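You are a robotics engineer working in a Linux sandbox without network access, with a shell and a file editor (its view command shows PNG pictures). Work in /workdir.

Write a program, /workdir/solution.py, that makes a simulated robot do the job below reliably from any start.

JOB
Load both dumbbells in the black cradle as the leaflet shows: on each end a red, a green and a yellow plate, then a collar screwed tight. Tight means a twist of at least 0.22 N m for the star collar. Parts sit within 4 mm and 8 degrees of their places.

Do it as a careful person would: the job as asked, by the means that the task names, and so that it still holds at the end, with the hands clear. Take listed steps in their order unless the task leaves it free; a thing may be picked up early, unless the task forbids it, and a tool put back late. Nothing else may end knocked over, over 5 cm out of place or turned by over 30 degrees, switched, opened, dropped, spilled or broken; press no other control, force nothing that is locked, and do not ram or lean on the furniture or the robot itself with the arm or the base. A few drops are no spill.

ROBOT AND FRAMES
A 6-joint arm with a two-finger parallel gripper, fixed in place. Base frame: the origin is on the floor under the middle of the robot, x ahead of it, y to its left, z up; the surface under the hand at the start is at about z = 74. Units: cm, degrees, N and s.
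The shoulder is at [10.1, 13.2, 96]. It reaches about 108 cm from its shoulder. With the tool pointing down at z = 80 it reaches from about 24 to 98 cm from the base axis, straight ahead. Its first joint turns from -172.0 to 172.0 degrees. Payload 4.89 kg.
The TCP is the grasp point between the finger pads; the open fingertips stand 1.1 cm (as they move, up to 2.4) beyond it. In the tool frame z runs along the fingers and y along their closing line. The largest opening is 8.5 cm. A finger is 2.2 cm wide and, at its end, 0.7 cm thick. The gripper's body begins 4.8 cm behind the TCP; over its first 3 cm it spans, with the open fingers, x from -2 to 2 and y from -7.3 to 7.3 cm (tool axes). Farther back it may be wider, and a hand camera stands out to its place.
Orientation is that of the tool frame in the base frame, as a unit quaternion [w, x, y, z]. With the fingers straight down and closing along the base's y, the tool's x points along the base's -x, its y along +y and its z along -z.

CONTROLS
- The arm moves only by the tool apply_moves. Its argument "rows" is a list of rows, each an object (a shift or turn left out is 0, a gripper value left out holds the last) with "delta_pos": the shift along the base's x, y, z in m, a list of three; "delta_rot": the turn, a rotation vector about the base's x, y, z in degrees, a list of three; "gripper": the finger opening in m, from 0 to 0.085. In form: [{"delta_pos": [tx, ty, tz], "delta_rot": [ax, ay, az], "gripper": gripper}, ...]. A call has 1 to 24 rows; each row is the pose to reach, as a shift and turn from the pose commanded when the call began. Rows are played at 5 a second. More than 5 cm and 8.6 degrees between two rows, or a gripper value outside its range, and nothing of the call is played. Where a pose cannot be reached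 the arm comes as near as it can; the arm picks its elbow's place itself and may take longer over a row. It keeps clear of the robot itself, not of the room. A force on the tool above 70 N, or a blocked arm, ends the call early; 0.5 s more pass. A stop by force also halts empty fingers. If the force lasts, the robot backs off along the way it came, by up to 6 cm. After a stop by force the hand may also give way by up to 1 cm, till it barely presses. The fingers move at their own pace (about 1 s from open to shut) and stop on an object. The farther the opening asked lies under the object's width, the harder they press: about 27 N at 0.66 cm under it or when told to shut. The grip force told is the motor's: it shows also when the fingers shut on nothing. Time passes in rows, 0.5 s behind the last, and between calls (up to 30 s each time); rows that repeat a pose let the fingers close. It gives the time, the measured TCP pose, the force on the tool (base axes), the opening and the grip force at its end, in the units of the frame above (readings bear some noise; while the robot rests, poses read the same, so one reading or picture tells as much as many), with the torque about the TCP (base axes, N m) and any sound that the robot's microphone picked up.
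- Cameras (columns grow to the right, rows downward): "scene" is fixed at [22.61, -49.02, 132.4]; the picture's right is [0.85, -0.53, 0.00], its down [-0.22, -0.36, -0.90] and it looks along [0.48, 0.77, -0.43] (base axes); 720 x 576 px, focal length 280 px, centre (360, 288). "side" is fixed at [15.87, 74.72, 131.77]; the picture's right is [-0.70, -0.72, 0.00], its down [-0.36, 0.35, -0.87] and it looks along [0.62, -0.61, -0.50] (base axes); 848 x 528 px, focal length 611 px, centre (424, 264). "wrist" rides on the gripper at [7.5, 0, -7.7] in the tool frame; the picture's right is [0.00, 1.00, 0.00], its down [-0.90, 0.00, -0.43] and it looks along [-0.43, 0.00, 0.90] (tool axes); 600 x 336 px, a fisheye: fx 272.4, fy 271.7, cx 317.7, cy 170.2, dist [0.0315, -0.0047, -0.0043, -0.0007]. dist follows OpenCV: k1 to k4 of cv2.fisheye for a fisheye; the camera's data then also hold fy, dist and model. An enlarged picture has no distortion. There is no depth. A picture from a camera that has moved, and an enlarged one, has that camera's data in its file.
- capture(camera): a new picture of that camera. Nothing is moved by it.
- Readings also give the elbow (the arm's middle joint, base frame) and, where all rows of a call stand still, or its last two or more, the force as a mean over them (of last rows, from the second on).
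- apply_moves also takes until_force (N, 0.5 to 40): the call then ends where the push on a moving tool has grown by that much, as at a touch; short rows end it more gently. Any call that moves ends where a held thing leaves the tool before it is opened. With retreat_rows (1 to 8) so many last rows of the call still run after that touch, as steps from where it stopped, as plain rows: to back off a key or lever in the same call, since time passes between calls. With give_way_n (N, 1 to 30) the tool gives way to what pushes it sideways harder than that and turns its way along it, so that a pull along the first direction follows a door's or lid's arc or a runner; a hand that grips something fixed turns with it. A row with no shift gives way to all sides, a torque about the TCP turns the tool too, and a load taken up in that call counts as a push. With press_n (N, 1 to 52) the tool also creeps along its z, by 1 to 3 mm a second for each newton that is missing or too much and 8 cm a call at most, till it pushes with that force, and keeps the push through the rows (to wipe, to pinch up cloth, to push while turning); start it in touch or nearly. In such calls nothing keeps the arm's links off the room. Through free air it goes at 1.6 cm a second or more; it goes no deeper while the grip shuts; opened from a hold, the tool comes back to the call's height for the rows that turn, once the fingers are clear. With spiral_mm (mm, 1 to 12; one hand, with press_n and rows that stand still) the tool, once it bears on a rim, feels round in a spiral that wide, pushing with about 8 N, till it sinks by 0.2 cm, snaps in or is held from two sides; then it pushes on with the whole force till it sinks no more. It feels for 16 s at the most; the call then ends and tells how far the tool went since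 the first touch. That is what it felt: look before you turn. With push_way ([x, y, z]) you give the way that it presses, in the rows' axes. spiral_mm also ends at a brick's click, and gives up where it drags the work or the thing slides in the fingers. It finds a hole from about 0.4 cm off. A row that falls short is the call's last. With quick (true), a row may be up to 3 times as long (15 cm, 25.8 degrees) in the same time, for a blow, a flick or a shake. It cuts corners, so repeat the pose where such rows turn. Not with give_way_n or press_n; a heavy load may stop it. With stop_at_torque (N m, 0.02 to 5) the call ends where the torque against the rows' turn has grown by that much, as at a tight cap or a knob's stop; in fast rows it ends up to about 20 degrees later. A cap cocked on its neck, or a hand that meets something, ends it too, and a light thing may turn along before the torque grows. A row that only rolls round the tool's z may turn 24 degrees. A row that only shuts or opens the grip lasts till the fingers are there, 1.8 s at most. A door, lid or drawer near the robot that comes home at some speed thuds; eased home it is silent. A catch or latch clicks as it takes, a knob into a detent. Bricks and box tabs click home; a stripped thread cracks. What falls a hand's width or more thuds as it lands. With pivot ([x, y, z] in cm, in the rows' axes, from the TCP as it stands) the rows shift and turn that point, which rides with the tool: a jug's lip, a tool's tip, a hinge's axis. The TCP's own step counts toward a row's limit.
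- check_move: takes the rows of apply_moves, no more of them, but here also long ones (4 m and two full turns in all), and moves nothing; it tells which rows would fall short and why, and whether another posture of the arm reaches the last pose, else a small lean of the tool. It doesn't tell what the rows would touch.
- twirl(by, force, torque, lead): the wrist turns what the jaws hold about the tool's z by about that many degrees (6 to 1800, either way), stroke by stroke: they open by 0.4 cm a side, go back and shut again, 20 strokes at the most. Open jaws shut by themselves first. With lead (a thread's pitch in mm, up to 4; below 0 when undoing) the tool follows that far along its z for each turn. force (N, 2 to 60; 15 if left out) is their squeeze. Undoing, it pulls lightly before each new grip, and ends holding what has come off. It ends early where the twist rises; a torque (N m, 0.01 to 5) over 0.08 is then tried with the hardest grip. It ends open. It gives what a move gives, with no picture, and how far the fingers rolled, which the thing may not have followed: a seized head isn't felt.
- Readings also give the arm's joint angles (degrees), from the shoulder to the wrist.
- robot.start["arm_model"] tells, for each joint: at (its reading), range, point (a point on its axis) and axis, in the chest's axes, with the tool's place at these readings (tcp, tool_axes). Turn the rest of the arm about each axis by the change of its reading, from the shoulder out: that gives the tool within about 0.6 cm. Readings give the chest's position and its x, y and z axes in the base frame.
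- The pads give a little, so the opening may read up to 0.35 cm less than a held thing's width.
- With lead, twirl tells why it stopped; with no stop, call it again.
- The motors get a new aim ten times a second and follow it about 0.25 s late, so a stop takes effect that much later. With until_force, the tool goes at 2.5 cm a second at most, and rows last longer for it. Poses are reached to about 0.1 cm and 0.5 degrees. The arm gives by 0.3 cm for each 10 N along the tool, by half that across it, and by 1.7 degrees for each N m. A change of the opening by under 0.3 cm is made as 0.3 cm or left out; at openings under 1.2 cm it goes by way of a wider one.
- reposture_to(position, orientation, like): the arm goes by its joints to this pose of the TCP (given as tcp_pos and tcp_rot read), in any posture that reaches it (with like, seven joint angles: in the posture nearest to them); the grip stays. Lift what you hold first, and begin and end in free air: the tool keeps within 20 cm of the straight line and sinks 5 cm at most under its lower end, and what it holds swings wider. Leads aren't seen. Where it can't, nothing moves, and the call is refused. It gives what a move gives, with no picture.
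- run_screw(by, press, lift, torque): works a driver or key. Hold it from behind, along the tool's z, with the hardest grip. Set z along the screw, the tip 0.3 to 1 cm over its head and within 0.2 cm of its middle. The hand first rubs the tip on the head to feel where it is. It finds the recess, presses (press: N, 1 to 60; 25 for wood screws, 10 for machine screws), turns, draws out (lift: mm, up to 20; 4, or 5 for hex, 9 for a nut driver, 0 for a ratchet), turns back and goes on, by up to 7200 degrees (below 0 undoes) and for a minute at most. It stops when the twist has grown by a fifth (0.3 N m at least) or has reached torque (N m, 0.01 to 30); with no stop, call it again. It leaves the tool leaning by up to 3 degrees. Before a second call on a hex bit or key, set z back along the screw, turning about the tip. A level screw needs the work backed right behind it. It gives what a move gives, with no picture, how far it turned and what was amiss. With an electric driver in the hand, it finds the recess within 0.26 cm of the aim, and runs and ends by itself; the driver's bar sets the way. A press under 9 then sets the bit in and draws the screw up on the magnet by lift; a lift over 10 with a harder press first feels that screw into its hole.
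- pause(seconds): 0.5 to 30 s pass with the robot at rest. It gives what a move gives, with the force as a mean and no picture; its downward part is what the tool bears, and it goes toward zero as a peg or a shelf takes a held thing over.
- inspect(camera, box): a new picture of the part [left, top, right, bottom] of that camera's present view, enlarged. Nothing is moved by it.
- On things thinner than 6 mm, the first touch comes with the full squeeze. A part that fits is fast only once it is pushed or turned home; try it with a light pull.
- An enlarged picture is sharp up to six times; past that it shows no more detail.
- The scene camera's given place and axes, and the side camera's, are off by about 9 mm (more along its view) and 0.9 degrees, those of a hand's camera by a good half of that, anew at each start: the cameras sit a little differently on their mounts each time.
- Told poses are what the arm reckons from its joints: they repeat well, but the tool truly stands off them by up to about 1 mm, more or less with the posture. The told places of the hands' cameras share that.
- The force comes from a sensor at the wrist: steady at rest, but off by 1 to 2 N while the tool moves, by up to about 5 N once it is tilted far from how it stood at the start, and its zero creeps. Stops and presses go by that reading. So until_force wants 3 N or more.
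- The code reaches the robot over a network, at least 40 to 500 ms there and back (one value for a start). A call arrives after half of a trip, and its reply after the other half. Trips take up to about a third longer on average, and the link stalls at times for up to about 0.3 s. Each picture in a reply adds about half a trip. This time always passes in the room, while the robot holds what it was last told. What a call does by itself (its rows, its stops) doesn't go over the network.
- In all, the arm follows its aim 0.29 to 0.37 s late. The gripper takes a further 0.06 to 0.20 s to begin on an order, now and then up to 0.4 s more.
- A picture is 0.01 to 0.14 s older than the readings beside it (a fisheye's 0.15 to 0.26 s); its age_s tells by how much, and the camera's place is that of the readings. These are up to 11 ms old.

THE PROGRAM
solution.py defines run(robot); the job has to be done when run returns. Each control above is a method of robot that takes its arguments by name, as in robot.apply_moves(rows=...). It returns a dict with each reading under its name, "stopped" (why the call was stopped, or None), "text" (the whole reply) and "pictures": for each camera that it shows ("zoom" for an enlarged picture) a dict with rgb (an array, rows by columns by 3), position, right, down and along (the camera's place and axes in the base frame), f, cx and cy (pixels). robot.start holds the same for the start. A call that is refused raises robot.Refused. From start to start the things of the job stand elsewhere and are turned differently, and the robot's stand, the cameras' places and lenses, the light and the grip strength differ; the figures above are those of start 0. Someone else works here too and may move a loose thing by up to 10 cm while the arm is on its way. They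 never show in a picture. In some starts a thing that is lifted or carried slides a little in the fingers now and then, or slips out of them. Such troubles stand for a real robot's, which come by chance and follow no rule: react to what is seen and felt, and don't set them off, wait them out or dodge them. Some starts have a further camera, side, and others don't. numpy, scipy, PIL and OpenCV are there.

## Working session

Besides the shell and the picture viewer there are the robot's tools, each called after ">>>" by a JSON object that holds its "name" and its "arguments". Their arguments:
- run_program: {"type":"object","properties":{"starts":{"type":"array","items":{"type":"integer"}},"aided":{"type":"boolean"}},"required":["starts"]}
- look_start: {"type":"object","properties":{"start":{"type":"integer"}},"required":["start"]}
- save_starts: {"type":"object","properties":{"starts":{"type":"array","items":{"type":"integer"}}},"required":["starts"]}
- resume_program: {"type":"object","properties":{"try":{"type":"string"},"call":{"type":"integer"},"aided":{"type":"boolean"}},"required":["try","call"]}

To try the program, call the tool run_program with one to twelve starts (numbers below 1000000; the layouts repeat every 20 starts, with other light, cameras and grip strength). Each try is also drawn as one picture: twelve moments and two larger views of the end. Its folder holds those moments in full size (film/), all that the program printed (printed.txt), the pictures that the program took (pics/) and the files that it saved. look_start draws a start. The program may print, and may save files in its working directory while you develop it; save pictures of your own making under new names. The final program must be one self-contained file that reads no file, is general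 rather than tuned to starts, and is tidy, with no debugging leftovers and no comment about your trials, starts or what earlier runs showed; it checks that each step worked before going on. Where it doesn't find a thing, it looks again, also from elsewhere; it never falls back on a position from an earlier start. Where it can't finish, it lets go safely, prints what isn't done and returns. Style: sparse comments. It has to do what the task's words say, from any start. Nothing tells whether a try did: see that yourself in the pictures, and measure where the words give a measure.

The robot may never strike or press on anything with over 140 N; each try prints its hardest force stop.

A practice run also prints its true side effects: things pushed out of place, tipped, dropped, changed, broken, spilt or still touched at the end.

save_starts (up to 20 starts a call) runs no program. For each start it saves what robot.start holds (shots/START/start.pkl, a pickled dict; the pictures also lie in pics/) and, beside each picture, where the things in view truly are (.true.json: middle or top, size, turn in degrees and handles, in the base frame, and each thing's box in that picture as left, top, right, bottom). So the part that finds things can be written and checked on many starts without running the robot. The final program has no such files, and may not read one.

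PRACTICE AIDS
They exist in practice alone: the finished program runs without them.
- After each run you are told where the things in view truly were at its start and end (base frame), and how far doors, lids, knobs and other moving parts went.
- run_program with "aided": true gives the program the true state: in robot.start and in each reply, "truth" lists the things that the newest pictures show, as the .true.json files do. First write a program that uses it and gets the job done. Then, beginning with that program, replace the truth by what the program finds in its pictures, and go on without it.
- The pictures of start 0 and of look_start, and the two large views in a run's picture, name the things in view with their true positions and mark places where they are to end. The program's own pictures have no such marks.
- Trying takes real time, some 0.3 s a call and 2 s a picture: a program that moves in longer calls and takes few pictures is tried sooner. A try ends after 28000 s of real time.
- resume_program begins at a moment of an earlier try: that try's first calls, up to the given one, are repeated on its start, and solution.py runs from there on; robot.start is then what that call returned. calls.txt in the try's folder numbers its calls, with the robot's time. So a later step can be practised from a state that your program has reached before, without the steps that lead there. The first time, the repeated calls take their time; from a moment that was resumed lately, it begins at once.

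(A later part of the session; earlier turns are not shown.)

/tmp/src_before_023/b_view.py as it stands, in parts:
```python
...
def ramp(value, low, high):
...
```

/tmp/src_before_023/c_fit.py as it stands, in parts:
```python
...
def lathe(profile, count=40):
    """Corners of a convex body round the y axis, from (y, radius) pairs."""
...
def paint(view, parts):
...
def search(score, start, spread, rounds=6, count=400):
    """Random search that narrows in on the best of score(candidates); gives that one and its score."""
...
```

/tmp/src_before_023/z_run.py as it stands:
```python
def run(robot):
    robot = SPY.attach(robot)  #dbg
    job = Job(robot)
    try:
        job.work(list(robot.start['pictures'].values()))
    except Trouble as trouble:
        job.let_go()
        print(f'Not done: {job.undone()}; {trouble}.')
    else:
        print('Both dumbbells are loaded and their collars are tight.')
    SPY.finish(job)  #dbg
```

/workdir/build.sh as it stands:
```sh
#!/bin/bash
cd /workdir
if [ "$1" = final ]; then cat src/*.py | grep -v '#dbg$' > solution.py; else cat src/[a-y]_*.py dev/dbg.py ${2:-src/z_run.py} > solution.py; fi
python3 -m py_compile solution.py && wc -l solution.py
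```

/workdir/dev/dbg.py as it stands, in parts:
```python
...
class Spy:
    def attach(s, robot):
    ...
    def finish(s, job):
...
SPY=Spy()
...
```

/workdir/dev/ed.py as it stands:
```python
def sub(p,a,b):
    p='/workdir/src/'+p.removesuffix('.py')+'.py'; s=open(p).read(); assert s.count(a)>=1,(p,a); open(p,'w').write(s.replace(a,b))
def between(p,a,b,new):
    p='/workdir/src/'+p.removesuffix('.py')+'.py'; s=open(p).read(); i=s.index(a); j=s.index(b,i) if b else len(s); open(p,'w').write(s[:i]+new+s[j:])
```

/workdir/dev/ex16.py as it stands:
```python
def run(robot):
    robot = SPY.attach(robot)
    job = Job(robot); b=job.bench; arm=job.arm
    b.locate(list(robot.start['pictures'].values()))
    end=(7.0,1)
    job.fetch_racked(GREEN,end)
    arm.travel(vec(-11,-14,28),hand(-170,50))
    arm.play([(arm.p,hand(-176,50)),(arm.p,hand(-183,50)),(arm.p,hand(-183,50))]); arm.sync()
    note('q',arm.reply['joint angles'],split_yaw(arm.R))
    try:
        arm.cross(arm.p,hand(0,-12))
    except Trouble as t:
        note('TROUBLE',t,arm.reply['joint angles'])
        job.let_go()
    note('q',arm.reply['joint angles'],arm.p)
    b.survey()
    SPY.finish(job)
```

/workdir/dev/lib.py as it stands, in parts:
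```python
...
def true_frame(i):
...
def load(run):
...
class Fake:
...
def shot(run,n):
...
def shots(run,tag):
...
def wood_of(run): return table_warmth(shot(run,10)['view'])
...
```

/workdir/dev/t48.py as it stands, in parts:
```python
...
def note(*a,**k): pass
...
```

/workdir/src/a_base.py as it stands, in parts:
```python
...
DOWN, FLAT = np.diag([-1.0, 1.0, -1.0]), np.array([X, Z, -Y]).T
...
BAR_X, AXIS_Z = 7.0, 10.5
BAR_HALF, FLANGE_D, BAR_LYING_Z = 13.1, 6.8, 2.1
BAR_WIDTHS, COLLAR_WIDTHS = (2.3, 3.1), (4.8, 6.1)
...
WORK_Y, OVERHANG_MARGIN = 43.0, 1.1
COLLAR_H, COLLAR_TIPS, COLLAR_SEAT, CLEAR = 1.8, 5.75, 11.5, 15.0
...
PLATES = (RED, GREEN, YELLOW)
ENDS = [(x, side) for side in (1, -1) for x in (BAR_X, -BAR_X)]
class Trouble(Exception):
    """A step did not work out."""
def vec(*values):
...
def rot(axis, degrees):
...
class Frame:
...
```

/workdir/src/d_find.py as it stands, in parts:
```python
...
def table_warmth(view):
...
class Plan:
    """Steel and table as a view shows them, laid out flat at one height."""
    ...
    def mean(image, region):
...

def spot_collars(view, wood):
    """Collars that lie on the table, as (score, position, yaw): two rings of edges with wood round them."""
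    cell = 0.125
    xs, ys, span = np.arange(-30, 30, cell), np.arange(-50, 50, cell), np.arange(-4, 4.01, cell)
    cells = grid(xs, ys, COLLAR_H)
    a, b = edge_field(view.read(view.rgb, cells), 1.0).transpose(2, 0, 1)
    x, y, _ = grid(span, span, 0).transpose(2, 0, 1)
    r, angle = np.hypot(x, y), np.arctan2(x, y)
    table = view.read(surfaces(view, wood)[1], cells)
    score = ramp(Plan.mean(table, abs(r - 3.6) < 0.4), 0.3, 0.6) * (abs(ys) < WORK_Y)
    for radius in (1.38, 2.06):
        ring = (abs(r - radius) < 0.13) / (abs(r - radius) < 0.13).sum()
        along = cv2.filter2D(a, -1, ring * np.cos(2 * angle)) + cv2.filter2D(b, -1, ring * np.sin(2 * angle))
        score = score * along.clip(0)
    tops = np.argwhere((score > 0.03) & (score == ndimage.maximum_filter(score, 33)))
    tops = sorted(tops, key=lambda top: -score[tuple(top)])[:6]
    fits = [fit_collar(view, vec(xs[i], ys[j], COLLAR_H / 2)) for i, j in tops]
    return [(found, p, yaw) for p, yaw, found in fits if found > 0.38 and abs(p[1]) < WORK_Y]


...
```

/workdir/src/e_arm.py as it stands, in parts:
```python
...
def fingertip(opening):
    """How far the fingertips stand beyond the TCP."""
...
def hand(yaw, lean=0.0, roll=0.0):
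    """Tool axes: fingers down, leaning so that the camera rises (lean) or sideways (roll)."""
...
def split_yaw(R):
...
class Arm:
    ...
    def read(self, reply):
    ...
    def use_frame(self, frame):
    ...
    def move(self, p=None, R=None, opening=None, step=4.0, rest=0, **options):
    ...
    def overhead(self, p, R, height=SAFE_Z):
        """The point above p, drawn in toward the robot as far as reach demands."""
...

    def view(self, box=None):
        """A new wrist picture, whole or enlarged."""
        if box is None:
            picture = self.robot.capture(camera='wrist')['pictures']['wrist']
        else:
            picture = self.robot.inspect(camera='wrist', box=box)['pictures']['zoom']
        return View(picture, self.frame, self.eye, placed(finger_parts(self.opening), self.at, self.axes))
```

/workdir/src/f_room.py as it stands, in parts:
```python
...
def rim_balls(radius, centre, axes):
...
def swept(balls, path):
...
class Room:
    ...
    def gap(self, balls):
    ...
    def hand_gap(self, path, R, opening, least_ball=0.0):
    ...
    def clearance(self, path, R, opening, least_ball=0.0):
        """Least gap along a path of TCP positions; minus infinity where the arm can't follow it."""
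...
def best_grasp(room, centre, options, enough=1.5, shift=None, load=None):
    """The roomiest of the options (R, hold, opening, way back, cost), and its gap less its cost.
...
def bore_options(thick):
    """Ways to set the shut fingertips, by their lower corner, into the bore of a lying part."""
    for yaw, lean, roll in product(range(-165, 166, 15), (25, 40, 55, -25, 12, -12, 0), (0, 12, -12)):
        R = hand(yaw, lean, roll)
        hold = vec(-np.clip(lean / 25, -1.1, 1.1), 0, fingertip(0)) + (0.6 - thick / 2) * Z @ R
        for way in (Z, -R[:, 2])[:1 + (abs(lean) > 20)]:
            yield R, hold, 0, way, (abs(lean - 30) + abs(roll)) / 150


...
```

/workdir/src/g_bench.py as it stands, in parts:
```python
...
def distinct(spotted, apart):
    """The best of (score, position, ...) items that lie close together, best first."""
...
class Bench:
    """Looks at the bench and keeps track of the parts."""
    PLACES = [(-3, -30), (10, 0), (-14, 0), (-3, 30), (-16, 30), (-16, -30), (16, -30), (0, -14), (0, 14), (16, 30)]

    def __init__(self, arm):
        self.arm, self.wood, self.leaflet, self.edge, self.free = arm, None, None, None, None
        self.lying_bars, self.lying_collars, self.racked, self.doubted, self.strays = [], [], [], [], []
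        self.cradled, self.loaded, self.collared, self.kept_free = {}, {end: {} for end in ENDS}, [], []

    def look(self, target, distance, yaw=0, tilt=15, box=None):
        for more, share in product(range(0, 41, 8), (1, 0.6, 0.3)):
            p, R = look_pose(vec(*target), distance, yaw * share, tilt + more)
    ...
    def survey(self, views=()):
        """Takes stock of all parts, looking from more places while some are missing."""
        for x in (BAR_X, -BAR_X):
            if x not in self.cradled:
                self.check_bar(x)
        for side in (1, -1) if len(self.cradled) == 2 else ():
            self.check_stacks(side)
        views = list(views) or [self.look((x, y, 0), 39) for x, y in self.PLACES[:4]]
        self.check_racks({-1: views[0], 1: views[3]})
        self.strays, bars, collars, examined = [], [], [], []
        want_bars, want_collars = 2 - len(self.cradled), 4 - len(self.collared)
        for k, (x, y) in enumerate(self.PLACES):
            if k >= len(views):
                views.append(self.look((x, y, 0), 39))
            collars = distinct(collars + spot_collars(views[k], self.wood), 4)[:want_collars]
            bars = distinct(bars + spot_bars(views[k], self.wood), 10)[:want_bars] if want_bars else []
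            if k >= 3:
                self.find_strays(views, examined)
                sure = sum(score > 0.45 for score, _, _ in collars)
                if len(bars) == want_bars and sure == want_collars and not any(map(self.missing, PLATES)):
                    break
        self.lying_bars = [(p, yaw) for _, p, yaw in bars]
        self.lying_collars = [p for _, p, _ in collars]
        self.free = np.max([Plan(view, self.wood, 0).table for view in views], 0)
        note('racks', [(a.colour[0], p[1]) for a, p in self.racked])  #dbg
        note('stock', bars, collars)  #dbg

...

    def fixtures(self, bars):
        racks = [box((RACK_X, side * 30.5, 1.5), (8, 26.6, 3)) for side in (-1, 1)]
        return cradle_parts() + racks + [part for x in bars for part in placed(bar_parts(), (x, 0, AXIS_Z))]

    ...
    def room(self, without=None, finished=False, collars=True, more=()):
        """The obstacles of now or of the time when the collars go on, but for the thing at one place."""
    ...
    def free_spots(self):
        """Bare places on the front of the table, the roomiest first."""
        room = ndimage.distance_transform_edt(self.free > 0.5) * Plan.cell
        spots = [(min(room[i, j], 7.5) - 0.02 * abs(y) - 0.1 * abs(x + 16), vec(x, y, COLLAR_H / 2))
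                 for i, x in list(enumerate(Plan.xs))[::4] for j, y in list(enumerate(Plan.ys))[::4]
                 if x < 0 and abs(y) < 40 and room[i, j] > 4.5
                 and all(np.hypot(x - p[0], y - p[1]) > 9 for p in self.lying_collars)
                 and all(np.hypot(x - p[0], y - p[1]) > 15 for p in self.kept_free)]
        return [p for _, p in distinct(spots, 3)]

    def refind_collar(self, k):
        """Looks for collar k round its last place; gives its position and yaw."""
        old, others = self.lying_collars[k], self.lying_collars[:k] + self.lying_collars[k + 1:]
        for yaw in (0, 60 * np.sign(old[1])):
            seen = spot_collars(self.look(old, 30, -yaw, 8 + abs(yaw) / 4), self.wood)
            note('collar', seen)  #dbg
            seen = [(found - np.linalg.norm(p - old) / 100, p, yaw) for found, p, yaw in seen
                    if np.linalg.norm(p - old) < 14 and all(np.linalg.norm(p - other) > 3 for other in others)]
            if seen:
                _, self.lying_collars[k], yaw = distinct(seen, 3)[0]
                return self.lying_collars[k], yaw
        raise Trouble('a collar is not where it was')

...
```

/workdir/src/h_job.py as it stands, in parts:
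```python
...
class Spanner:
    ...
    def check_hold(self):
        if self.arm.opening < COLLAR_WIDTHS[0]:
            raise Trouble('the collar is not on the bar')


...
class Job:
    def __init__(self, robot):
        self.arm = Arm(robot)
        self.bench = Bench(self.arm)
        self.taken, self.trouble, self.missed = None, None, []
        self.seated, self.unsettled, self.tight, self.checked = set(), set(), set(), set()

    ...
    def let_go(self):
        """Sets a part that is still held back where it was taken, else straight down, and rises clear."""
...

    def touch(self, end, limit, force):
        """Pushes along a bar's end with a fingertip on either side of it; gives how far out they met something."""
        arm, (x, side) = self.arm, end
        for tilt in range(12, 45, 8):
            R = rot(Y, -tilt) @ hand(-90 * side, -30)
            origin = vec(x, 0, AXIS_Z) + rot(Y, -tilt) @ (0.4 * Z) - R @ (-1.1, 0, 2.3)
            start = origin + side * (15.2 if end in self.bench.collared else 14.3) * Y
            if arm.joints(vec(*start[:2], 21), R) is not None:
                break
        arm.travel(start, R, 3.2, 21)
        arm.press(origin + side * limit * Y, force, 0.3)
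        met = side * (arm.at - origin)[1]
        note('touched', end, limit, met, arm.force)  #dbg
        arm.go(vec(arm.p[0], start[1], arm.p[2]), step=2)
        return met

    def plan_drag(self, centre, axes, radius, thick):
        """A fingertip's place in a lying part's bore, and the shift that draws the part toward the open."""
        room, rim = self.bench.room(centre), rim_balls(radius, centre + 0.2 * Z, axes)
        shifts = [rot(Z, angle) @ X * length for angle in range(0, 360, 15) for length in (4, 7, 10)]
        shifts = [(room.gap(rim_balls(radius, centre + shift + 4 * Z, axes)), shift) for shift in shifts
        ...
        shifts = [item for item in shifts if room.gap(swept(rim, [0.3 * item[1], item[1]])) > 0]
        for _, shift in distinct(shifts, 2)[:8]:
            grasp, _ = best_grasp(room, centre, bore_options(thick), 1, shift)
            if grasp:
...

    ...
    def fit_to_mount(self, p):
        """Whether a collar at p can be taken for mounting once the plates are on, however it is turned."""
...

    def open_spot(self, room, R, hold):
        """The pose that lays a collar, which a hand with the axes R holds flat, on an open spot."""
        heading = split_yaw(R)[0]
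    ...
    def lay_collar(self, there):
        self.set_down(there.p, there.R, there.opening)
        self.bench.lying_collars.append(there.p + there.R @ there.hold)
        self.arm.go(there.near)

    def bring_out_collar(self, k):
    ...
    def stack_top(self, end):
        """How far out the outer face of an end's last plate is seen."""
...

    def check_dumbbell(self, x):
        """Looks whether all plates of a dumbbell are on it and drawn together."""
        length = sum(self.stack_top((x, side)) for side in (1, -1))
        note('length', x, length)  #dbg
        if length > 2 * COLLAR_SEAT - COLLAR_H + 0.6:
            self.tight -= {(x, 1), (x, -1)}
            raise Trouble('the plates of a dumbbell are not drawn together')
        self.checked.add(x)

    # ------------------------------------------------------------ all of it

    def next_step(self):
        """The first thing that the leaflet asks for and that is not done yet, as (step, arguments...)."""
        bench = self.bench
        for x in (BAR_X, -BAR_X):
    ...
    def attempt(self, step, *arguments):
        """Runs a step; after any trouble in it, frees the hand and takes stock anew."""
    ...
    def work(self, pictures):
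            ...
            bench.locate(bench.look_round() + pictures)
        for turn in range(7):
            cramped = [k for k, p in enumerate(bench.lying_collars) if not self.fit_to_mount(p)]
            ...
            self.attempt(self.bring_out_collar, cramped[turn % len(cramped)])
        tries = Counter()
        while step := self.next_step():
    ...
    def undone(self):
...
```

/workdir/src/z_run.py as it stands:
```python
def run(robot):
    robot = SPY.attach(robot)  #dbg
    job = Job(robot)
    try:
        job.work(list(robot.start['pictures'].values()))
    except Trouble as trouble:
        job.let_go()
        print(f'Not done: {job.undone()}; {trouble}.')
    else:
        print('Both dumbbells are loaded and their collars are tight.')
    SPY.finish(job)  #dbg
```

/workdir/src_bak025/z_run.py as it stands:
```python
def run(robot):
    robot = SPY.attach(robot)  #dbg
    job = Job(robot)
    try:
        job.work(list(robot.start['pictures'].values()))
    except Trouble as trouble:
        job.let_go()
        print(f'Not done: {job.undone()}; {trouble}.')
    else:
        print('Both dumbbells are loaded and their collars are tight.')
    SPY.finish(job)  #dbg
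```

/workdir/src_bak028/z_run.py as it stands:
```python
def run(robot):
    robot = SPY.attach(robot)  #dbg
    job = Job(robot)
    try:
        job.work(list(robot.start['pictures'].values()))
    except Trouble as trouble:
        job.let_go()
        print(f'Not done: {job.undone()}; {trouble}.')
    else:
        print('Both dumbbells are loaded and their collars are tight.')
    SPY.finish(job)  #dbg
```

View /workdir/pics/m.png

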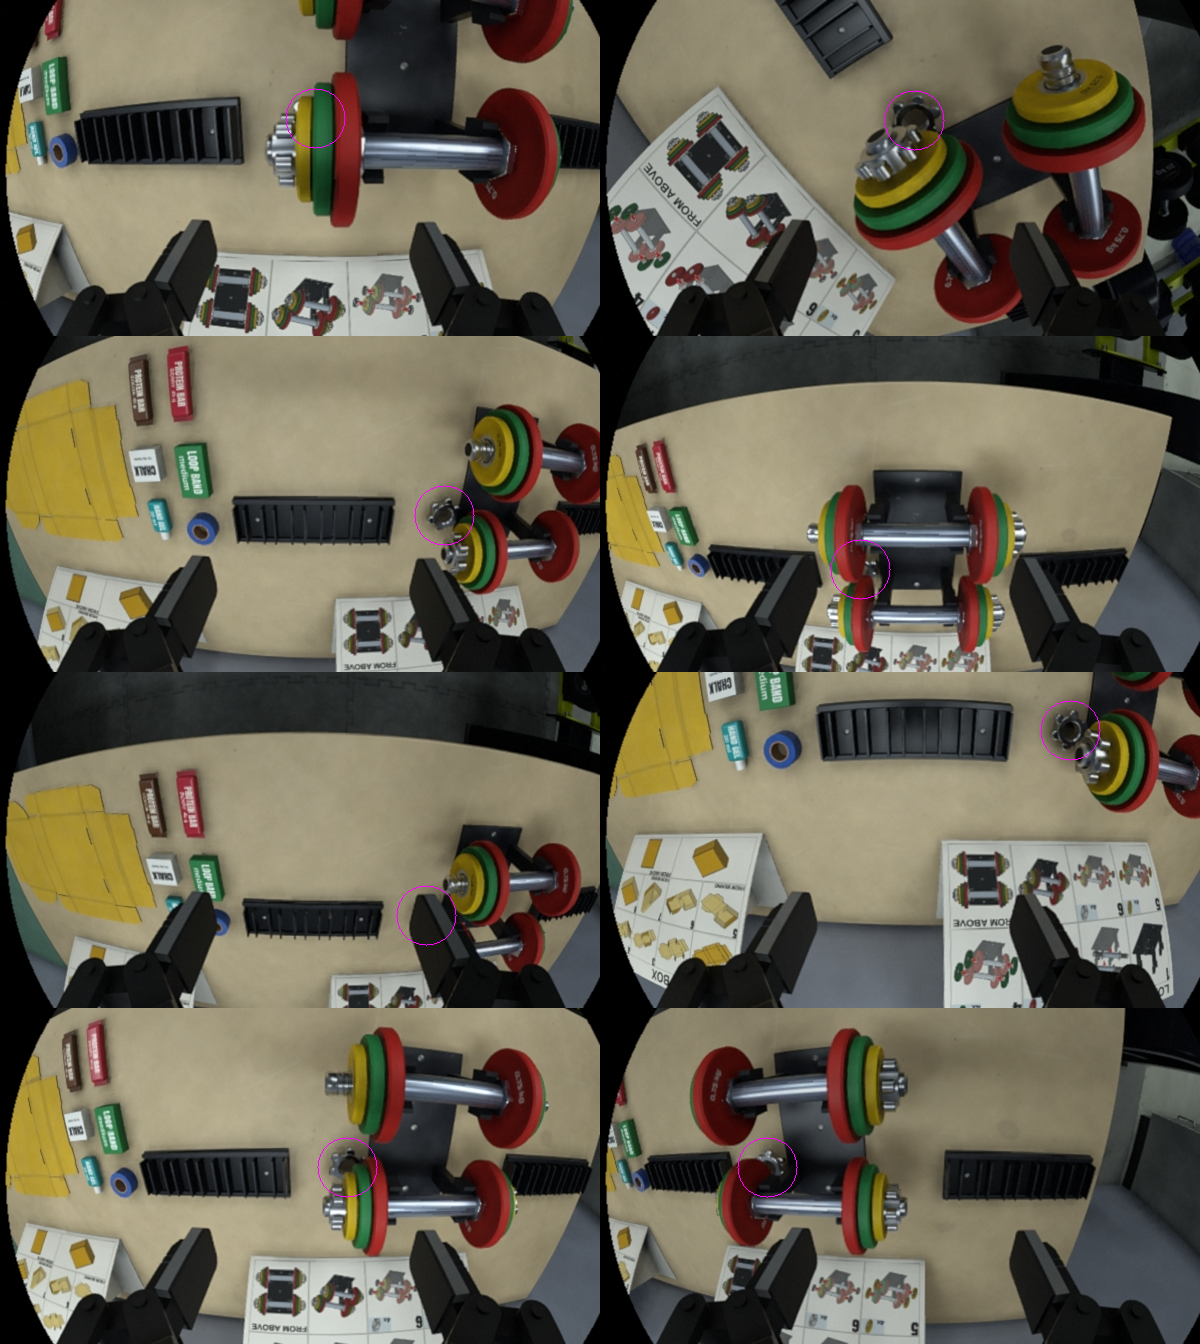

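```bash
cd /workdir && python3 - <<'E'
import re
truth={69:(7.0,6.8,6.8),60:(7,6.7,6.8),62:(-8,-8.2,-8.3),63:(-3,-3.0,-3.2),64:(7,6.8,6.7),65:(2,1.8,1.8),66:(2,1.7,1.8),67:(-8,-8.3,-7.7),71:(-3,-3.2,-3.1),72:(7,6.7,6.8),73:(-8,-8.3,-8.1)}
for s,(c,far,near) in truth.items():
    last={}
    for l in open(f'runs/029_start{s}/log.txt'):
        m=re.search(r'stack (\S+) (\S+) (\S+) \[(\S+) (\S+) (\S+)\]',l)
        if m: last[float(m[1]),int(m[2]),m[3]]=float(m[5])
    print(s,[(round(t-c,1),[round((last[x,1,k]+last[x,-1,k])/2,2) for k in('red','green','yellow')]) for x,t in((7.,far),(-7.,near))])
E
grep -h "touched" runs/029_start6[0-4]/log.txt | cut -c1-90 | tail -22; grep calibrated runs/029_start70/log.txt; grep "edge, leaflet" runs/029_start70/log.txt
```

```text
69 [(-0.2, [-0.18, -0.2, -0.2]), (-0.2, [-0.19, -0.21, -0.22])]
60 [(-0.3, [-0.38, -0.3, -0.29]), (-0.2, [-0.15, -0.23, -0.2])]
62 [(-0.2, [-0.23, -0.2, -0.2]), (-0.3, [-0.36, -0.3, -0.29])]
63 [(0.0, [0.07, 0.03, 0.01]), (-0.2, [-0.17, -0.2, -0.21])]
64 [(-0.2, [-0.24, -0.22, -0.23]), (-0.3, [-0.33, -0.29, -0.29])]
65 [(-0.2, [-0.27, -0.26, -0.26]), (-0.2, [-0.25, -0.24, -0.25])]
66 [(-0.3, [-0.33, -0.29, -0.29]), (-0.2, [-0.29, -0.25, -0.25])]
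67 [(-0.3, [-0.38, -0.32, -0.32]), (0.3, [0.3, 0.31, 0.29])]
71 [(-0.2, [-0.27, -0.25, -0.24]), (-0.1, [-0.15, -0.12, -0.12])]
72 [(-0.3, [-0.25, -0.25, -0.25]), (-0.2, [-0.23, -0.23, -0.23])]
73 [(-0.3, [-0.34, -0.3, -0.28]), (-0.1, [-0.07, -0.13, -0.14])]
 315  621.2 touched (7.00 -1) 8.70 9.66 [-2.00 -7.95 -0.05]
 361  718.2 touched (-7.00 1) 9.80 10.49 [-1.90 10.24 1.46]
 368  733.5 touched (7.00 1) 9.80 10.41 [-0.69 9.61 -0.37]
 425  850.6 touched (-7.00 -1) 9.80 10.73 [-0.31 -7.46 -0.55]
 432  865.7 touched (7.00 -1) 9.80 10.76 [0.29 -7.30 -1.33]
 550 1185.7 touched (7.00 1) 10.92 12.21 [0.30 4.75 -0.70]
 649 1474.3 touched (-7.00 1) 10.98 12.31 [-2.16 3.97 0.27]
 824 1882.1 touched (7.00 -1) 11.21 12.28 [-2.45 -3.02 -1.32]
 863 1959.9 touched (7.00 -1) 11.20 12.27 [-2.40 -2.64 -1.05]
 971 2250.2 touched (-7.00 -1) 11.45 12.50 [-0.29 -2.95 -2.40]
 297  494.8 touched (-7.00 1) 8.70 9.23 [2.94 8.62 -0.34]
 305  511.8 touched (7.00 1) 8.70 9.25 [4.52 8.83 -0.05]
 349  604.0 touched (-7.00 -1) 8.70 9.73 [0.73 -8.71 -1.35]
 356  618.7 touched (7.00 -1) 8.70 9.71 [1.43 -8.00 -0.09]
 402  710.6 touched (-7.00 1) 9.80 10.34 [3.58 8.71 -1.31]
 409  725.0 touched (7.00 1) 9.80 10.38 [3.23 7.25 -1.39]
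 460  823.8 touched (-7.00 -1) 9.80 10.82 [3.59 -7.77 -1.75]
 467  837.8 touched (7.00 -1) 9.80 10.80 [-0.73 -7.80 0.89]
 614 1206.0 touched (7.00 1) 10.92 12.14 [1.86 3.11 -0.68]
 715 1486.0 touched (-7.00 1) 10.89 12.12 [2.12 3.10 -1.03]
 829 1776.7 touched (7.00 -1) 11.45 12.61 [3.18 -3.54 -2.47]
 924 2032.5 touched (-7.00 -1) 11.52 12.65 [2.19 -5.42 -2.85]
  12   22.0 calibrated [50.17 -54.37 73.99] -45.13 [0.24 0.05 0.66 -0.15 -0.27 -0.38] 0.97
  22   36.1 calibrated [50.18 -54.37 73.98] -45.00 [0.20 0.04 0.65 -0.18 -0.19 -0.49] 0.97
  22   36.1 edge, leaflet (-24.15 0.00) ([25.00 -5.00 0.00] 0.00)
```

```bash
cd /workdir && python3 - <<'E'
exec(open('/workdir/dev/ed.py').read())
H='h_job'; G='g_bench'
sub(H,"if self.arm.opening < COLLAR_WIDTHS[0]:","if self.arm.opening < COLLAR_WIDTHS[0] - 0.8:")
sub(G,"""    PLACES = [(-3, -30), (10, 0), (-14, 0), (-3, 30), (-16, 30), (-16, -30), (16, -30), (0, -14), (0, 14), (16, 30)]
""","""    PLACES = [(-3, -30), (10, 0), (-14, 0), (-3, 30), (-16, 30), (-16, -30), (16, -30), (0, -14), (0, 14), (16, 30),
              (0, -8, 90, 42), (0, 8, -90, 42)]
""")
sub(G,"""        for k, (x, y) in enumerate(self.PLACES):
            if k >= len(views):
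                views.append(self.look((x, y, 0), 39))""","""        for k, (x, y, *slant) in enumerate(self.PLACES):
            if k >= len(views):
                views.append(self.look((x, y, 0), 34 if slant else 39, *slant))""")
sub(G,"""        for yaw in (0, 60 * np.sign(old[1])):
            seen = spot_collars(self.look(old, 30, -yaw, 8 + abs(yaw) / 4), self.wood)""","""        for heading, tilt in ((0, 8), (60, 23), (90, 38), (45, 38), (0, 38)):
            seen = spot_collars(self.look(old, 30, -heading * np.sign(old[1]), tilt), self.wood)""")
between(G,"        room = ndimage.distance_transform_edt(self.free > 0.5)","        return [p for _, p in distinct(spots, 3)]","""        room, spots = ndimage.distance_transform_edt(self.free > 0.5) * Plan.cell, []
        for (i, x), (j, y) in product(list(enumerate(Plan.xs))[::4], list(enumerate(Plan.ys))[::4]):
            spot = vec(x, y, COLLAR_H / 2)
            apart = min([np.linalg.norm(spot - p) for p in self.lying_collars], default=np.inf)
            clear = all(np.linalg.norm(spot - p) > 15 for p in self.kept_free)
            if x < 0 and abs(y) < 40 and room[i, j] > 4.5 and apart > 9 and clear:
                spots.append((min(room[i, j], 7.5) + 0.2 * min(apart, 15) - 0.02 * abs(y) - 0.1 * abs(x + 16), spot))
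""")
sub(H,"""        self.bench.lying_collars.append(there.p + there.R @ there.hold)
""","""        self.bench.lying_collars.append(there.p + there.R @ there.hold)
        self.roomy.append(self.bench.lying_collars[-1])
""")
sub(H,"self.taken, self.trouble, self.missed = None, None, []","self.taken, self.trouble, self.missed, self.roomy = None, None, [], []")
between(H,"        for turn in range(7):","        tries = Counter()","""        for turn in range(16):
            cramped = [k for k, p in enumerate(bench.lying_collars) if self.cramped(p)]
            if not cramped:
                break
            self.attempt(self.bring_out_collar, cramped[turn % len(cramped)])
""")
sub(H,"""    def open_spot(self, room, R, hold):""","""    def cramped(self, p):
        if all(np.linalg.norm(p - place) > 1.5 for place in self.roomy):
            if not self.fit_to_mount(p):
                return True
            self.roomy.append(p)
        return False

    def open_spot(self, room, R, hold):""")
sub(H,"""    def touch(self, end, limit, force):
        \"\"\"Pushes along a bar's end with a fingertip on either side of it; gives how far out they met something.\"\"\"""","""    def touch(self, end, limit, force, shove=0.0):
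        \"\"\"Pushes along a bar's end with a fingertip on either side of it; gives how far out they met something.\"\"\"""")
sub(H,"""        note('touched', end, limit, met, arm.force)  #dbg
""","""        note('touched', end, limit, met, arm.force)  #dbg
        arm.shove(-side * Y, shove, 35)
""")
sub('e_arm',"""    def view(self, box=None):""","""    def shove(self, way, distance, limit):
        \"\"\"Pushes what the tool touches on by a distance, unless that takes more force than the limit.\"\"\"
        start, free = self.at, self.force
        for _ in range(10):
            left = distance - (self.at - start) @ way
            note('shove', left, self.force - free)  #dbg
            if left < 0.04 or (free - self.force) @ way > limit or not self.move(self.p + way * min(left, 0.2), rest=2):
                return

    def view(self, box=None):""")
between(H,"    def check_dumbbell(self, x):","    # ------------------------------------------------------------ all of it","""    def check_dumbbell(self, x):
        \"\"\"Looks whether all plates of a dumbbell are on it and drawn together, and pushes it to the middle.\"\"\"
        for last in (False, False, True):
            left, right = (self.stack_top((x, side)) for side in (1, -1))
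            note('length', x, left + right, (left - right) / 2)  #dbg
            if left + right > 2 * COLLAR_SEAT - COLLAR_H + 0.6:
                self.tight -= {(x, 1), (x, -1)}
                raise Trouble('the plates of a dumbbell are not drawn together')
            if last or abs(left - right) < 0.3:
                break
            self.touch((x, 1 if left > right else -1), COLLAR_SEAT, 4, abs(left - right) / 2)
        self.checked.add(x)

""")
E
python3 - <<'E'
import pickle
s=pickle.load(open('/workdir/runs/029_start70/start.pkl','rb'))
s={k:v for k,v in s.items() if k not in('pictures','text','truth')}
open('/workdir/dev/ex17.py','w').write('START0='+repr(s)+'''

def run(robot):
    robot = SPY.attach(robot)
    robot.start=dict(START0)
    job = Job(robot); b=job.bench
    try:
        job.arm.read(robot.pause(seconds=0.5)); job.arm.use_frame(Frame((50.18,-54.37,73.98),-45.0)); job.arm.eye=vec(0.20,0.04,0.65,-0.18,-0.19,-0.49)
        b.edge=(-24.15,0); b.leaflet=(vec(25,-5,0),0); b.collared=ENDS[:3]; job.tight=set(ENDS[:3]); b.cradled={7.0:0,-7.0:0}; job.seated={7.0,-7.0}; job.let_go()
        b.wood=table_warmth(b.look((-14,0,0),39)); b.survey()
        for _ in range(10):
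            step=job.next_step()
            if not step: break
            job.attempt(*step)
    except Trouble as trouble:
        print(f'Not done: {job.undone()}; {trouble}.')
    SPY.finish(job)
''')
E
./build.sh dbg dev/ex17.py; python3 dev/lint.py; sed -n 933,938p runs/029_start70/calls.txt | cut -c1-150
```

```text
2055 solution.py
import time
def run
method Job work
local finish {'job', 's'}
attr tag
attr pos
undefined set()
933 1863.0 s apply_moves
934 1864.3 s apply_moves
935 1865.6 s apply_moves
936 1867.5 s apply_moves
937 1871.6 s apply_moves
938 1871.7 s inspect
```

>>> {"name": "resume_program", "arguments": {"try": "029_start70", "call": 935, "aided": true}}

```text
start 70: the program ran to its end; ended at 2702 s after 443 calls; force stops 0; side effects: none; picture: runs/030_start70/film.png
truly, at the start (base frame, cm): dumbbell bar middle [63.7, -29.7, 76.1], turned 131.0 degrees; large red plate middle [81.8, -33.5, 80.3], turned 0.0 degrees; medium green plate middle [84.9, -30.4, 79.6], turned 0.0 degrees; small yellow plate middle [78.6, -36.6, 78.6], turned 0.0 degrees; large red plate middle [69.3, -45.9, 80.3], turned 0.0 degrees; medium green plate middle [75.5, -39.7, 79.6], turned 0.0 degrees; small yellow plate middle [72.4, -42.8, 78.6], turned 0.0 degrees; dumbbell bar middle [24.4, -69.7, 76.1], turned 65.0 degrees; large red plate middle [35.5, -79.7, 80.3], turned 0.0 degrees; medium green plate middle [38.6, -76.6, 79.6], turned 0.0 degrees; small yellow plate middle [41.7, -73.5, 78.6], turned 0.0 degrees; large red plate middle [32.4, -82.9, 80.3], turned 0.0 degrees; medium green plate middle [29.3, -86.0, 79.6], turned 0.0 degrees; small yellow plate middle [26.2, -89.1, 78.6], turned 0.0 degrees; star collar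 middle [34.5, -52.9, 74.9], turned -91.0 degrees; star collar middle [69.7, -58.4, 74.9], turned -107.0 degrees
truly, at the end (base frame, cm): dumbbell bar middle [45.2, -49.5, 84.5], turned -45.0 degrees; large red plate middle [50.6, -44.3, 84.4], turned -45.0 degrees; medium green plate middle [51.5, -43.3, 84.4], turned -45.0 degrees; small yellow plate middle [52.4, -42.5, 84.4], turned -45.0 degrees; large red plate middle [60.3, -54.1, 84.5], turned 135.0 degrees; medium green plate middle [61.3, -53.2, 84.5], turned 135.0 degrees; small yellow plate middle [62.1, -52.3, 84.5], turned 135.0 degrees; dumbbell bar middle [55.1, -59.5, 84.5], turned 135.0 degrees; large red plate middle [49.8, -64.8, 84.6], turned 135.0 degrees; medium green plate middle [48.8, -65.7, 84.5], turned 135.0 degrees; small yellow plate middle [47.9, -66.5, 84.5], turned 135.0 degrees; large red plate middle [39.9, -54.8, 84.4], turned -45.0 degrees; medium green plate middle [38.9, -55.8, 84.4], turned -45.0 degrees; small yellow plate middle [38.1, -56.6, 84.4], turned -45.0 degrees; star collar middle [63.2, -51.3, 84.5], turned -45.0 degrees; star collar middle [53.4, -41.4, 84.5], turned -45.0 degrees
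Setback in mount_collar: a part lies where the hand has no room.
Setback in mount_collar: a part lies where the hand has no room.
Setback in mount_collar: a part lies where the hand has no room.
Setback in mount_collar: a part lies where the hand has no room.
Setback in mount_collar: a part lies where the hand has no room.
Setback in mount_collar: a part lies where the hand has no room.
Setback in mount_collar: a part lies where the hand has no room.
Setback in mount_collar: a part lies where the hand has no room.
Setback in mount_collar: a part lies where the hand has no room.
Setback in mount_collar: a part lies where the hand has no room.
```

```bash
cd /workdir && ./build.sh; grep -v "shot\|cradled\|racks\| stack" runs/030_start70/log.txt | head -24 | cut -c1-200; cat > dev/t49.py <<'E'
exec(open('/workdir/dev/lib.py').read())
def note(*a,**k): pass
import sys
for i in (10,2,9):
    job=Job(Fake(i)); F,T=true_frame(i); job.arm.use_frame(F); b=job.bench
    b.leaflet=(vec(25,0,0),0); b.edge=(-24.05,0); b.cradled={7.0:0,-7.0:0}
    b.loaded={e:{p:p.seat for p in PLATES} for e in ENDS}; b.collared=ENDS[:3]
    c=vec(6,-9.6,.9); b.lying_collars=[c]; room=b.room(c)
    res=[]
    for R,hold,o,way,cost in bore_options(COLLAR_H):
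        p=c-R@hold; res.append((room.hand_gap([p],R,0),split_yaw(R),R,p,way))
    res.sort(key=lambda r:-r[0])
    for g,y,R,p,way in res[:8]:
        near=p+9*way
        print(i,round(g,2),round(y[0]),np.degrees(y[1]),way,room.clearance([job.arm.overhead(near,R),near,p],R,0),room.clearance([p],R,0))
E
python3 dev/t49.py
```

```text
2049 solution.py
  32 1924.0 stock () ((0.50 [6.06 -9.25 0.90] -5.59))
  32 1924.0 STEP mount_collar ((-7.00 -1))
  37 1932.6 collar ()
  39 1936.6 collar ()
  41 1939.8 collar ((0.46 [5.90 -9.54 0.90] -6.02) (0.51 [7.92 -3.93 0.90] 0.27))
  44 1945.7 collar ()
  46 1949.8 collar ()
  48 1953.0 collar ((0.51 [6.02 -9.28 0.90] -6.39) (0.48 [8.09 -3.73 0.90] -2.27))
  51 1953.0 TROUBLE a part lies where the hand has no room
  65 1978.8 stock () ((0.46 [6.23 -9.30 0.90] -6.31))
  65 1978.8 STEP mount_collar ((-7.00 -1))
  69 1988.5 collar ()
  71 1992.7 collar ()
  73 1996.1 collar ((0.49 [6.05 -9.24 0.90] -6.12) (0.53 [7.84 -3.95 0.90] -3.63))
  76 2002.1 collar ()
  78 2006.2 collar ()
  80 2009.5 collar ((0.49 [6.12 -9.29 0.90] -4.57) (0.50 [7.94 -3.89 0.90] -1.50))
  83 2009.5 TROUBLE a part lies where the hand has no room
 103 2050.7 stock () ((0.49 [6.12 -9.34 0.90] -6.50))
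 103 2050.7 STEP mount_collar ((-7.00 -1))
 107 2057.1 collar ()
 109 2061.3 collar ()
 111 2064.7 collar ((0.48 [5.90 -9.61 0.90] -4.66))
 114 2070.8 collar ()
10 0.53 -111 [ 8.05 55.29 -0.  ] [0. 0. 1.] -1.3590412408108943 0.5328048206892646
10 0.53 -111 [ 8.05 55.29 -0.  ] [-0.41 -0.72  0.56] 0.5328048206892646 0.5328048206892646
10 -0.06 -96 [ 8.05 55.29 -0.  ] [0. 0. 1.] -1.3883228508099474 -0.056741272210048876
10 -0.06 -96 [ 8.05 55.29 -0.  ] [-0.21 -0.8   0.56] -0.056741272210048876 -0.056741272210048876
10 -0.1 -120 [ 0. 55. -0.] [0. 0. 1.] -1.3757326315787897 -0.10448007882544896
10 -0.1 -120 [ 0. 55. -0.] [-0.41 -0.71  0.57] -0.10448007882544896 -0.10448007882544896
10 -0.14 -144 [-8.05 55.29 -0.  ] [0. 0. 1.] -inf -inf
10 -0.14 -144 [-8.05 55.29 -0.  ] [-0.59 -0.58  0.56] -inf -inf
2 0.53 -111 [ 8.05 55.29 -0.  ] [0. 0. 1.] -1.3590412408108943 0.5328048206892646
2 0.53 -111 [ 8.05 55.29 -0.  ] [-0.41 -0.72  0.56] 0.5328048206892646 0.5328048206892646
2 -0.06 -96 [ 8.05 55.29 -0.  ] [0. 0. 1.] -1.3883228508099474 -0.056741272210048876
2 -0.06 -96 [ 8.05 55.29 -0.  ] [-0.21 -0.8   0.56] -0.056741272210048876 -0.056741272210048876
2 -0.1 -120 [ 0. 55. -0.] [0. 0. 1.] -1.3757326315787897 -0.10448007882544896
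2 -0.1 -120 [ 0. 55. -0.] [-0.41 -0.71  0.57] -0.10448007882544896 -0.10448007882544896
2 -0.14 -144 [-8.05 55.29 -0.  ] [0. 0. 1.] -1.6012437423150967 -0.1412475198951244
2 -0.14 -144 [-8.05 55.29 -0.  ] [-0.59 -0.58  0.56] -0.3722937286130661 -0.1412475198951244
9 0.53 -111 [ 8.05 55.29 -0.  ] [0. 0. 1.] -1.3590412408108943 0.5328048206892646
9 0.53 -111 [ 8.05 55.29 -0.  ] [-0.41 -0.72  0.56] 0.5328048206892646 0.5328048206892646
9 -0.06 -96 [ 8.05 55.29 -0.  ] [0. 0. 1.] -1.3883228508099474 -0.056741272210048876
9 -0.06 -96 [ 8.05 55.29 -0.  ] [-0.21 -0.8   0.56] -0.056741272210048876 -0.056741272210048876
9 -0.1 -120 [ 0. 55. -0.] [0. 0. 1.] -1.3757326315787897 -0.10448007882544896
9 -0.1 -120 [ 0. 55. -0.] [-0.41 -0.71  0.57] -0.10448007882544896 -0.10448007882544896
9 -0.14 -144 [-8.05 55.29 -0.  ] [0. 0. 1.] -1.6012437423150967 -0.1412475198951244
9 -0.14 -144 [-8.05 55.29 -0.  ] [-0.59 -0.58  0.56] -0.3722937286130661 -0.1412475198951244
```

```bash
cd /workdir && cat > dev/t49.py <<'E'
exec(open('/workdir/dev/lib.py').read())
def note(*a,**k): pass
job=Job(Fake(10)); F,T=true_frame(10); job.arm.use_frame(F); b=job.bench
b.leaflet=(vec(25,0,0),0); b.edge=(-24.05,0); b.cradled={7.0:0,-7.0:0}
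b.loaded={e:{p:p.seat for p in PLATES} for e in ENDS}; b.collared=ENDS[:3]
def opts(thick,leans,rolls):
    for yaw, lean, roll in product(range(-165, 166, 15), leans, rolls):
        R = hand(yaw, lean, roll)
        hold = vec(-np.clip(lean / 25, -1.1, 1.1), 0, fingertip(0)) + (0.6 - thick / 2) * Z @ R
        yield R,hold,(yaw,lean,roll)
for c in (vec(6,-9.4,.9),vec(7,-10.5,.9),vec(7,-12,.9),vec(3,-9.4,.9),vec(0,-9.4,.9),vec(-7,-9.4,.9),vec(10,-9.4,.9),vec(7,-14,.9)):
    b.lying_collars=[c]; room=b.room(c); rim=rim_balls(2.9,c+0.2*Z,FLAT)
    res=sorted([(room.hand_gap([c-R@h],R,0),k,R,h) for R,h,k in opts(1.8,(12,25,40,48,55,62,68),(0,12,-12))],key=lambda r:-r[0])
    print(c,[(round(g,2),k) for g,k,_,_ in res[:7]])
    for g,k,R,h in res[:4]:
        p=c-R@h; ok=[]
        for ang in range(0,360,15):
            m=0
            for L in (2,3,4,5,7,10):
                s=rot(Z,ang)@X*L
                if room.gap(swept(rim,[0.3*s,s]))>0 and room.hand_gap([p,p+s,p+s-9*R[:,2]],R,0)>0.15: m=L
                else: break
            if m: ok.append((ang,m))
        print('    ',k,ok)
E
python3 dev/t49.py
```

```text
[ 6.  -9.4  0.9] [(np.float64(0.39), (-105, 55, 12)), (np.float64(0.12), (-120, 62, 12)), (np.float64(0.12), (-105, 62, 12)), (np.float64(0.07), (-120, 62, 0)), (np.float64(0.04), (-120, 68, 12)), (np.float64(-0.04), (-135, 62, 0)), (np.float64(-0.06), (-90, 55, 12))]
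     (-105, 55, 12) [(165, 2), (180, 3), (195, 10), (210, 10), (225, 10), (240, 3), (255, 3), (270, 3), (285, 2)]
     (-120, 62, 12) []
     (-105, 62, 12) []
     (-120, 62, 0) []
[  7.  -10.5   0.9] [(np.float64(0.48), (-15, 62, 0)), (np.float64(0.24), (-30, 62, 0)), (np.float64(0.22), (-135, 62, 0)), (np.float64(0.22), (-45, 62, 0)), (np.float64(0.2), (-30, 62, -12)), (np.float64(0.17), (-30, 55, 0)), (np.float64(0.16), (-120, 62, 0))]
     (-15, 62, 0) []
     (-30, 62, 0) []
     (-135, 62, 0) [(195, 2)]
     (-45, 62, 0) [(0, 4), (15, 3), (30, 3), (45, 2), (60, 2), (75, 2), (345, 2)]
[  7.  -12.    0.9] [(np.float64(0.54), (-45, 55, -12)), (np.float64(0.52), (-30, 62, -12)), (np.float64(0.5), (-15, 62, 0)), (np.float64(0.49), (-120, 55, 12)), (np.float64(0.49), (-60, 55, -12)), (np.float64(0.26), (-150, 55, 0)), (np.float64(0.26), (-30, 55, 0))]
     (-45, 55, -12) []
     (-30, 62, -12) []
     (-15, 62, 0) []
     (-120, 55, 12) [(165, 2), (180, 4), (195, 10), (210, 2)]
[ 3.  -9.4  0.9] [(np.float64(1.28), (-105, 55, 0)), (np.float64(1.07), (-90, 55, 12)), (np.float64(0.83), (-105, 62, 12)), (np.float64(0.5), (-120, 62, 0)), (np.float64(0.39), (-90, 48, 12)), (np.float64(0.37), (-120, 55, -12)), (np.float64(0.32), (-105, 55, 12))]
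     (-105, 55, 0) [(150, 2), (165, 2), (180, 5), (195, 10), (210, 10), (225, 10), (240, 10), (255, 5), (270, 3), (285, 3), (300, 3), (315, 2)]
     (-90, 55, 12) [(150, 2), (165, 3), (180, 5), (195, 10), (210, 10), (225, 10), (240, 10), (255, 5), (270, 3), (285, 3)]
     (-105, 62, 12) [(165, 2), (180, 4), (195, 10), (210, 10), (225, 10), (240, 10), (255, 5)]
     (-120, 62, 0) [(0, 2), (15, 2), (180, 10), (195, 10), (210, 10), (225, 10), (240, 10), (255, 5), (315, 2), (330, 3), (345, 2)]
[ 0.  -9.4  0.9] [(np.float64(1.02), (-90, 55, 12)), (np.float64(0.83), (-90, 62, 12)), (np.float64(0.68), (-105, 55, -12)), (np.float64(0.63), (-90, 55, 0)), (np.float64(0.54), (-105, 62, 12)), (np.float64(0.51), (-105, 55, 0)), (np.float64(0.5), (-105, 62, 0))]
     (-90, 55, 12) [(0, 3), (15, 4), (30, 2), (180, 2), (195, 10), (210, 10), (225, 10), (240, 10), (255, 10), (270, 10), (285, 5), (300, 4), (315, 4), (330, 4), (345, 4)]
     (-90, 62, 12) [(60, 2), (75, 2), (90, 2), (105, 2), (120, 2), (135, 2), (150, 2), (165, 3), (180, 10), (195, 10), (210, 10), (225, 10), (240, 10), (255, 10), (270, 10), (285, 5), (300, 2)]
     (-105, 55, -12) [(0, 2), (15, 2), (105, 2), (120, 2), (135, 2), (150, 2), (165, 2), (180, 10), (195, 10), (210, 10), (225, 10), (240, 10), (255, 10), (270, 10), (285, 2), (300, 2), (315, 2), (330, 2), (345, 2)]
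     (-90, 55, 0) [(135, 2), (150, 2), (165, 3), (180, 5), (195, 10), (210, 10), (225, 10), (240, 10), (255, 10), (270, 10), (285, 5), (300, 2)]
[-7.  -9.4  0.9] [(np.float64(1.04), (-135, 62, -12)), (np.float64(1.04), (-90, 62, 12)), (np.float64(1.04), (-90, 62, -12)), (np.float64(0.97), (-75, 62, 12)), (np.float64(0.97), (-120, 62, -12)), (np.float64(0.97), (-105, 62, -12)), (np.float64(0.97), (-60, 62, 12))]
     (-135, 62, -12) [(0, 3), (15, 2), (165, 10), (180, 10), (195, 10), (210, 10), (225, 10), (240, 10), (255, 10), (270, 10), (285, 10), (300, 10), (315, 10), (330, 10), (345, 7)]
     (-90, 62, 12) [(0, 7), (15, 2), (165, 10), (180, 10), (195, 10), (210, 10), (225, 10), (240, 10), (255, 10), (270, 10), (285, 10), (300, 10), (315, 10), (330, 7), (345, 7)]
     (-90, 62, -12) [(0, 3), (15, 3), (165, 2), (180, 10), (195, 10), (210, 10), (225, 10), (240, 10), (255, 10), (270, 10), (285, 10), (300, 5), (315, 4), (330, 3), (345, 3)]
     (-75, 62, 12) [(0, 5), (15, 5), (165, 10), (180, 10), (195, 10), (210, 10), (225, 10), (240, 10), (255, 10), (270, 10), (285, 10), (300, 10), (315, 7), (330, 5), (345, 5)]
[10.  -9.4  0.9] [(np.float64(1.26), (-60, 55, -12)), (np.float64(1.11), (-45, 55, 0)), (np.float64(1.09), (-45, 55, -12)), (np.float64(0.97), (-30, 55, 0)), (np.float64(0.83), (-60, 62, -12)), (np.float64(0.68), (-30, 55, 12)), (np.float64(0.68), (-15, 55, 12))]
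     (-60, 55, -12) [(0, 2), (15, 2), (30, 2), (45, 2), (60, 3), (195, 2), (210, 4), (225, 4), (240, 4), (255, 3), (270, 3), (285, 3), (300, 5), (315, 5), (330, 3), (345, 2)]
     (-45, 55, 0) [(0, 2), (15, 2), (30, 2), (45, 3), (60, 4), (195, 2), (210, 2), (225, 3), (240, 4), (255, 3), (270, 3), (285, 3), (300, 5), (315, 5), (330, 4), (345, 2)]
     (-45, 55, -12) []
     (-30, 55, 0) [(195, 2)]
[  7.  -14.    0.9] [(np.float64(0.46), (-30, 55, -12)), (np.float64(0.44), (-150, 40, -12)), (np.float64(0.44), (-30, 40, 12)), (np.float64(0.41), (-45, 40, 12)), (np.float64(0.41), (-135, 40, -12)), (np.float64(0.4), (-15, 55, -12)), (np.float64(0.37), (-165, 40, -12))]
     (-30, 55, -12) []
     (-150, 40, -12) [(165, 2), (180, 5)]
     (-30, 40, 12) [(0, 10), (15, 2)]
     (-45, 40, 12) [(0, 10), (180, 10)]
```

```bash
cd /workdir && python3 - <<'E'
exec(open('/workdir/dev/ed.py').read())
H='h_job'; G='g_bench'
sub(H,"""        for _, shift in distinct(shifts, 2)[:8]:
            grasp, _ = best_grasp(room, centre, bore_options(thick), 1, shift)""","""        options = [(R, hold, *rest) for R, hold, *rest in bore_options(thick)
                   if room.hand_gap([centre - R @ hold], R, 0) > 0.15]
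        for _, shift in distinct(shifts, 1.5):
            grasp, _ = best_grasp(room, centre, options, 1, shift)""")
sub('f_room',"(25, 40, 55, -25, 12, -12, 0), (0, 12, -12)):","(25, 40, 48, 55, 62, -25, 12, -12, 0), (0, 6, -6, 12, -12)):")
sub('f_room',"""    for yaw, lean, roll in product(range(-165, 166, 15), (25, 40, 48, 55, 62, -25, 12, -12, 0), (0, 6, -6, 12, -12)):""","""    leans, rolls = (25, 40, 48, 55, 62, -25, 12, -12, 0), (0, 6, -6, 12, -12)
    for yaw, lean, roll in product(range(-165, 166, 15), leans, rolls):""")
sub('d_find',"def spot_collars(view, wood):","def spot_collars(view, wood, cover=()):")
sub('d_find',"""    score = ramp(Plan.mean(table, abs(r - 3.6) < 0.4), 0.3, 0.6) * (abs(ys) < WORK_Y)
""","""    score = ramp(Plan.mean(table, abs(r - 3.6) < 0.4), 0.3, 0.6) * (abs(ys) < WORK_Y)
    score *= 1 - view.read(paint(view, cover), cells)
""")
sub(G,"spot_collars(views[k], self.wood)","spot_collars(views[k], self.wood, self.bar_ends())")
sub(G,"""            seen = spot_collars(self.look(old, 30, -heading * np.sign(old[1]), tilt), self.wood)""","""            seen = spot_collars(self.look(old, 30, -heading * np.sign(old[1]), tilt), self.wood, self.bar_ends())""")
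sub(G,"""    def fixtures(self, bars):""","""    def bar_ends(self):
        \"\"\"The ends of the cradled bars, whose rings and collars may pass for a collar on the table behind them.\"\"\"
        return [lathe([(side * 9.5, 1.6), (side * BAR_HALF, 1.6)], 12) + (x, 0, AXIS_Z)
                for x, side in ENDS if x in self.cradled]

    def fixtures(self, bars):""")
E
cat > dev/t50.py <<'E'
exec(open('/workdir/dev/lib.py').read())
def note(*a,**k): pass
job=Job(Fake(10)); F,T=true_frame(10); job.arm.use_frame(F); b=job.bench
b.leaflet=(vec(25,0,0),0); b.edge=(-24.05,0); b.cradled={7.0:0,-7.0:0}
run='030_start70'; wood=wood_of('029_start70')
for n in shots(run,'refind')[:6]:
    v=shot(run,n)['view']; print(n,[(round(a,2),p) for a,p,_ in spot_collars(v,wood)],[(round(a,2),p) for a,p,_ in spot_collars(v,wood,b.bar_ends())])
b.loaded={e:{p:p.seat for p in PLATES} for e in ENDS}; b.collared=ENDS[:3]
for c in (vec(6,-9.4,.9),vec(7,-10.5,.9),vec(7,-12,.9),vec(10,-9.4,.9),vec(7,-14,.9)):
    b.lying_collars=[c]; t=time.time()
    try:
        g,s=job.plan_drag(c,FLAT,2.9,1.8); print(c,s,split_yaw(g.R),time.time()-t)
    except Trouble as e: print(c,e,time.time()-t)
E
python3 dev/t50.py
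```

```text
15 [] [(0.39, array([  9.2 , -40.54,   0.9 ]))]
16 [] []
17 [(0.46, array([ 5.9 , -9.54,  0.9 ])), (0.51, array([ 7.92, -3.93,  0.9 ]))] [(0.46, array([ 5.9 , -9.54,  0.9 ]))]
18 [] []
19 [] []
20 [(0.51, array([ 6.02, -9.28,  0.9 ])), (0.48, array([ 8.09, -3.73,  0.9 ]))] [(0.51, array([ 6.02, -9.28,  0.9 ]))]
[ 6.  -9.4  0.9] [-8.66 -5.    0.  ] (np.float64(-111.26349469182492), array([ 0.14,  0.96, -0.  ])) 1.0512235164642334
[  7.  -10.5   0.9] [-6.76 -1.81  0.  ] (np.float64(-134.99999999986494), array([ 0.  ,  1.08, -0.  ])) 4.147809743881226
[  7.  -12.    0.9] [-9.66 -2.59  0.  ] (np.float64(-126.26349469180991), array([ 0.14,  0.96, -0.  ])) 3.532531261444092
[10.  -9.4  0.9] a part lies where the hand has no room 53.05468797683716
[  7.  -14.    0.9] [9.66 2.59 0.  ] (np.float64(-117.32666906285453), array([-0.08,  0.84, -0.  ])) 2.216265916824341
```

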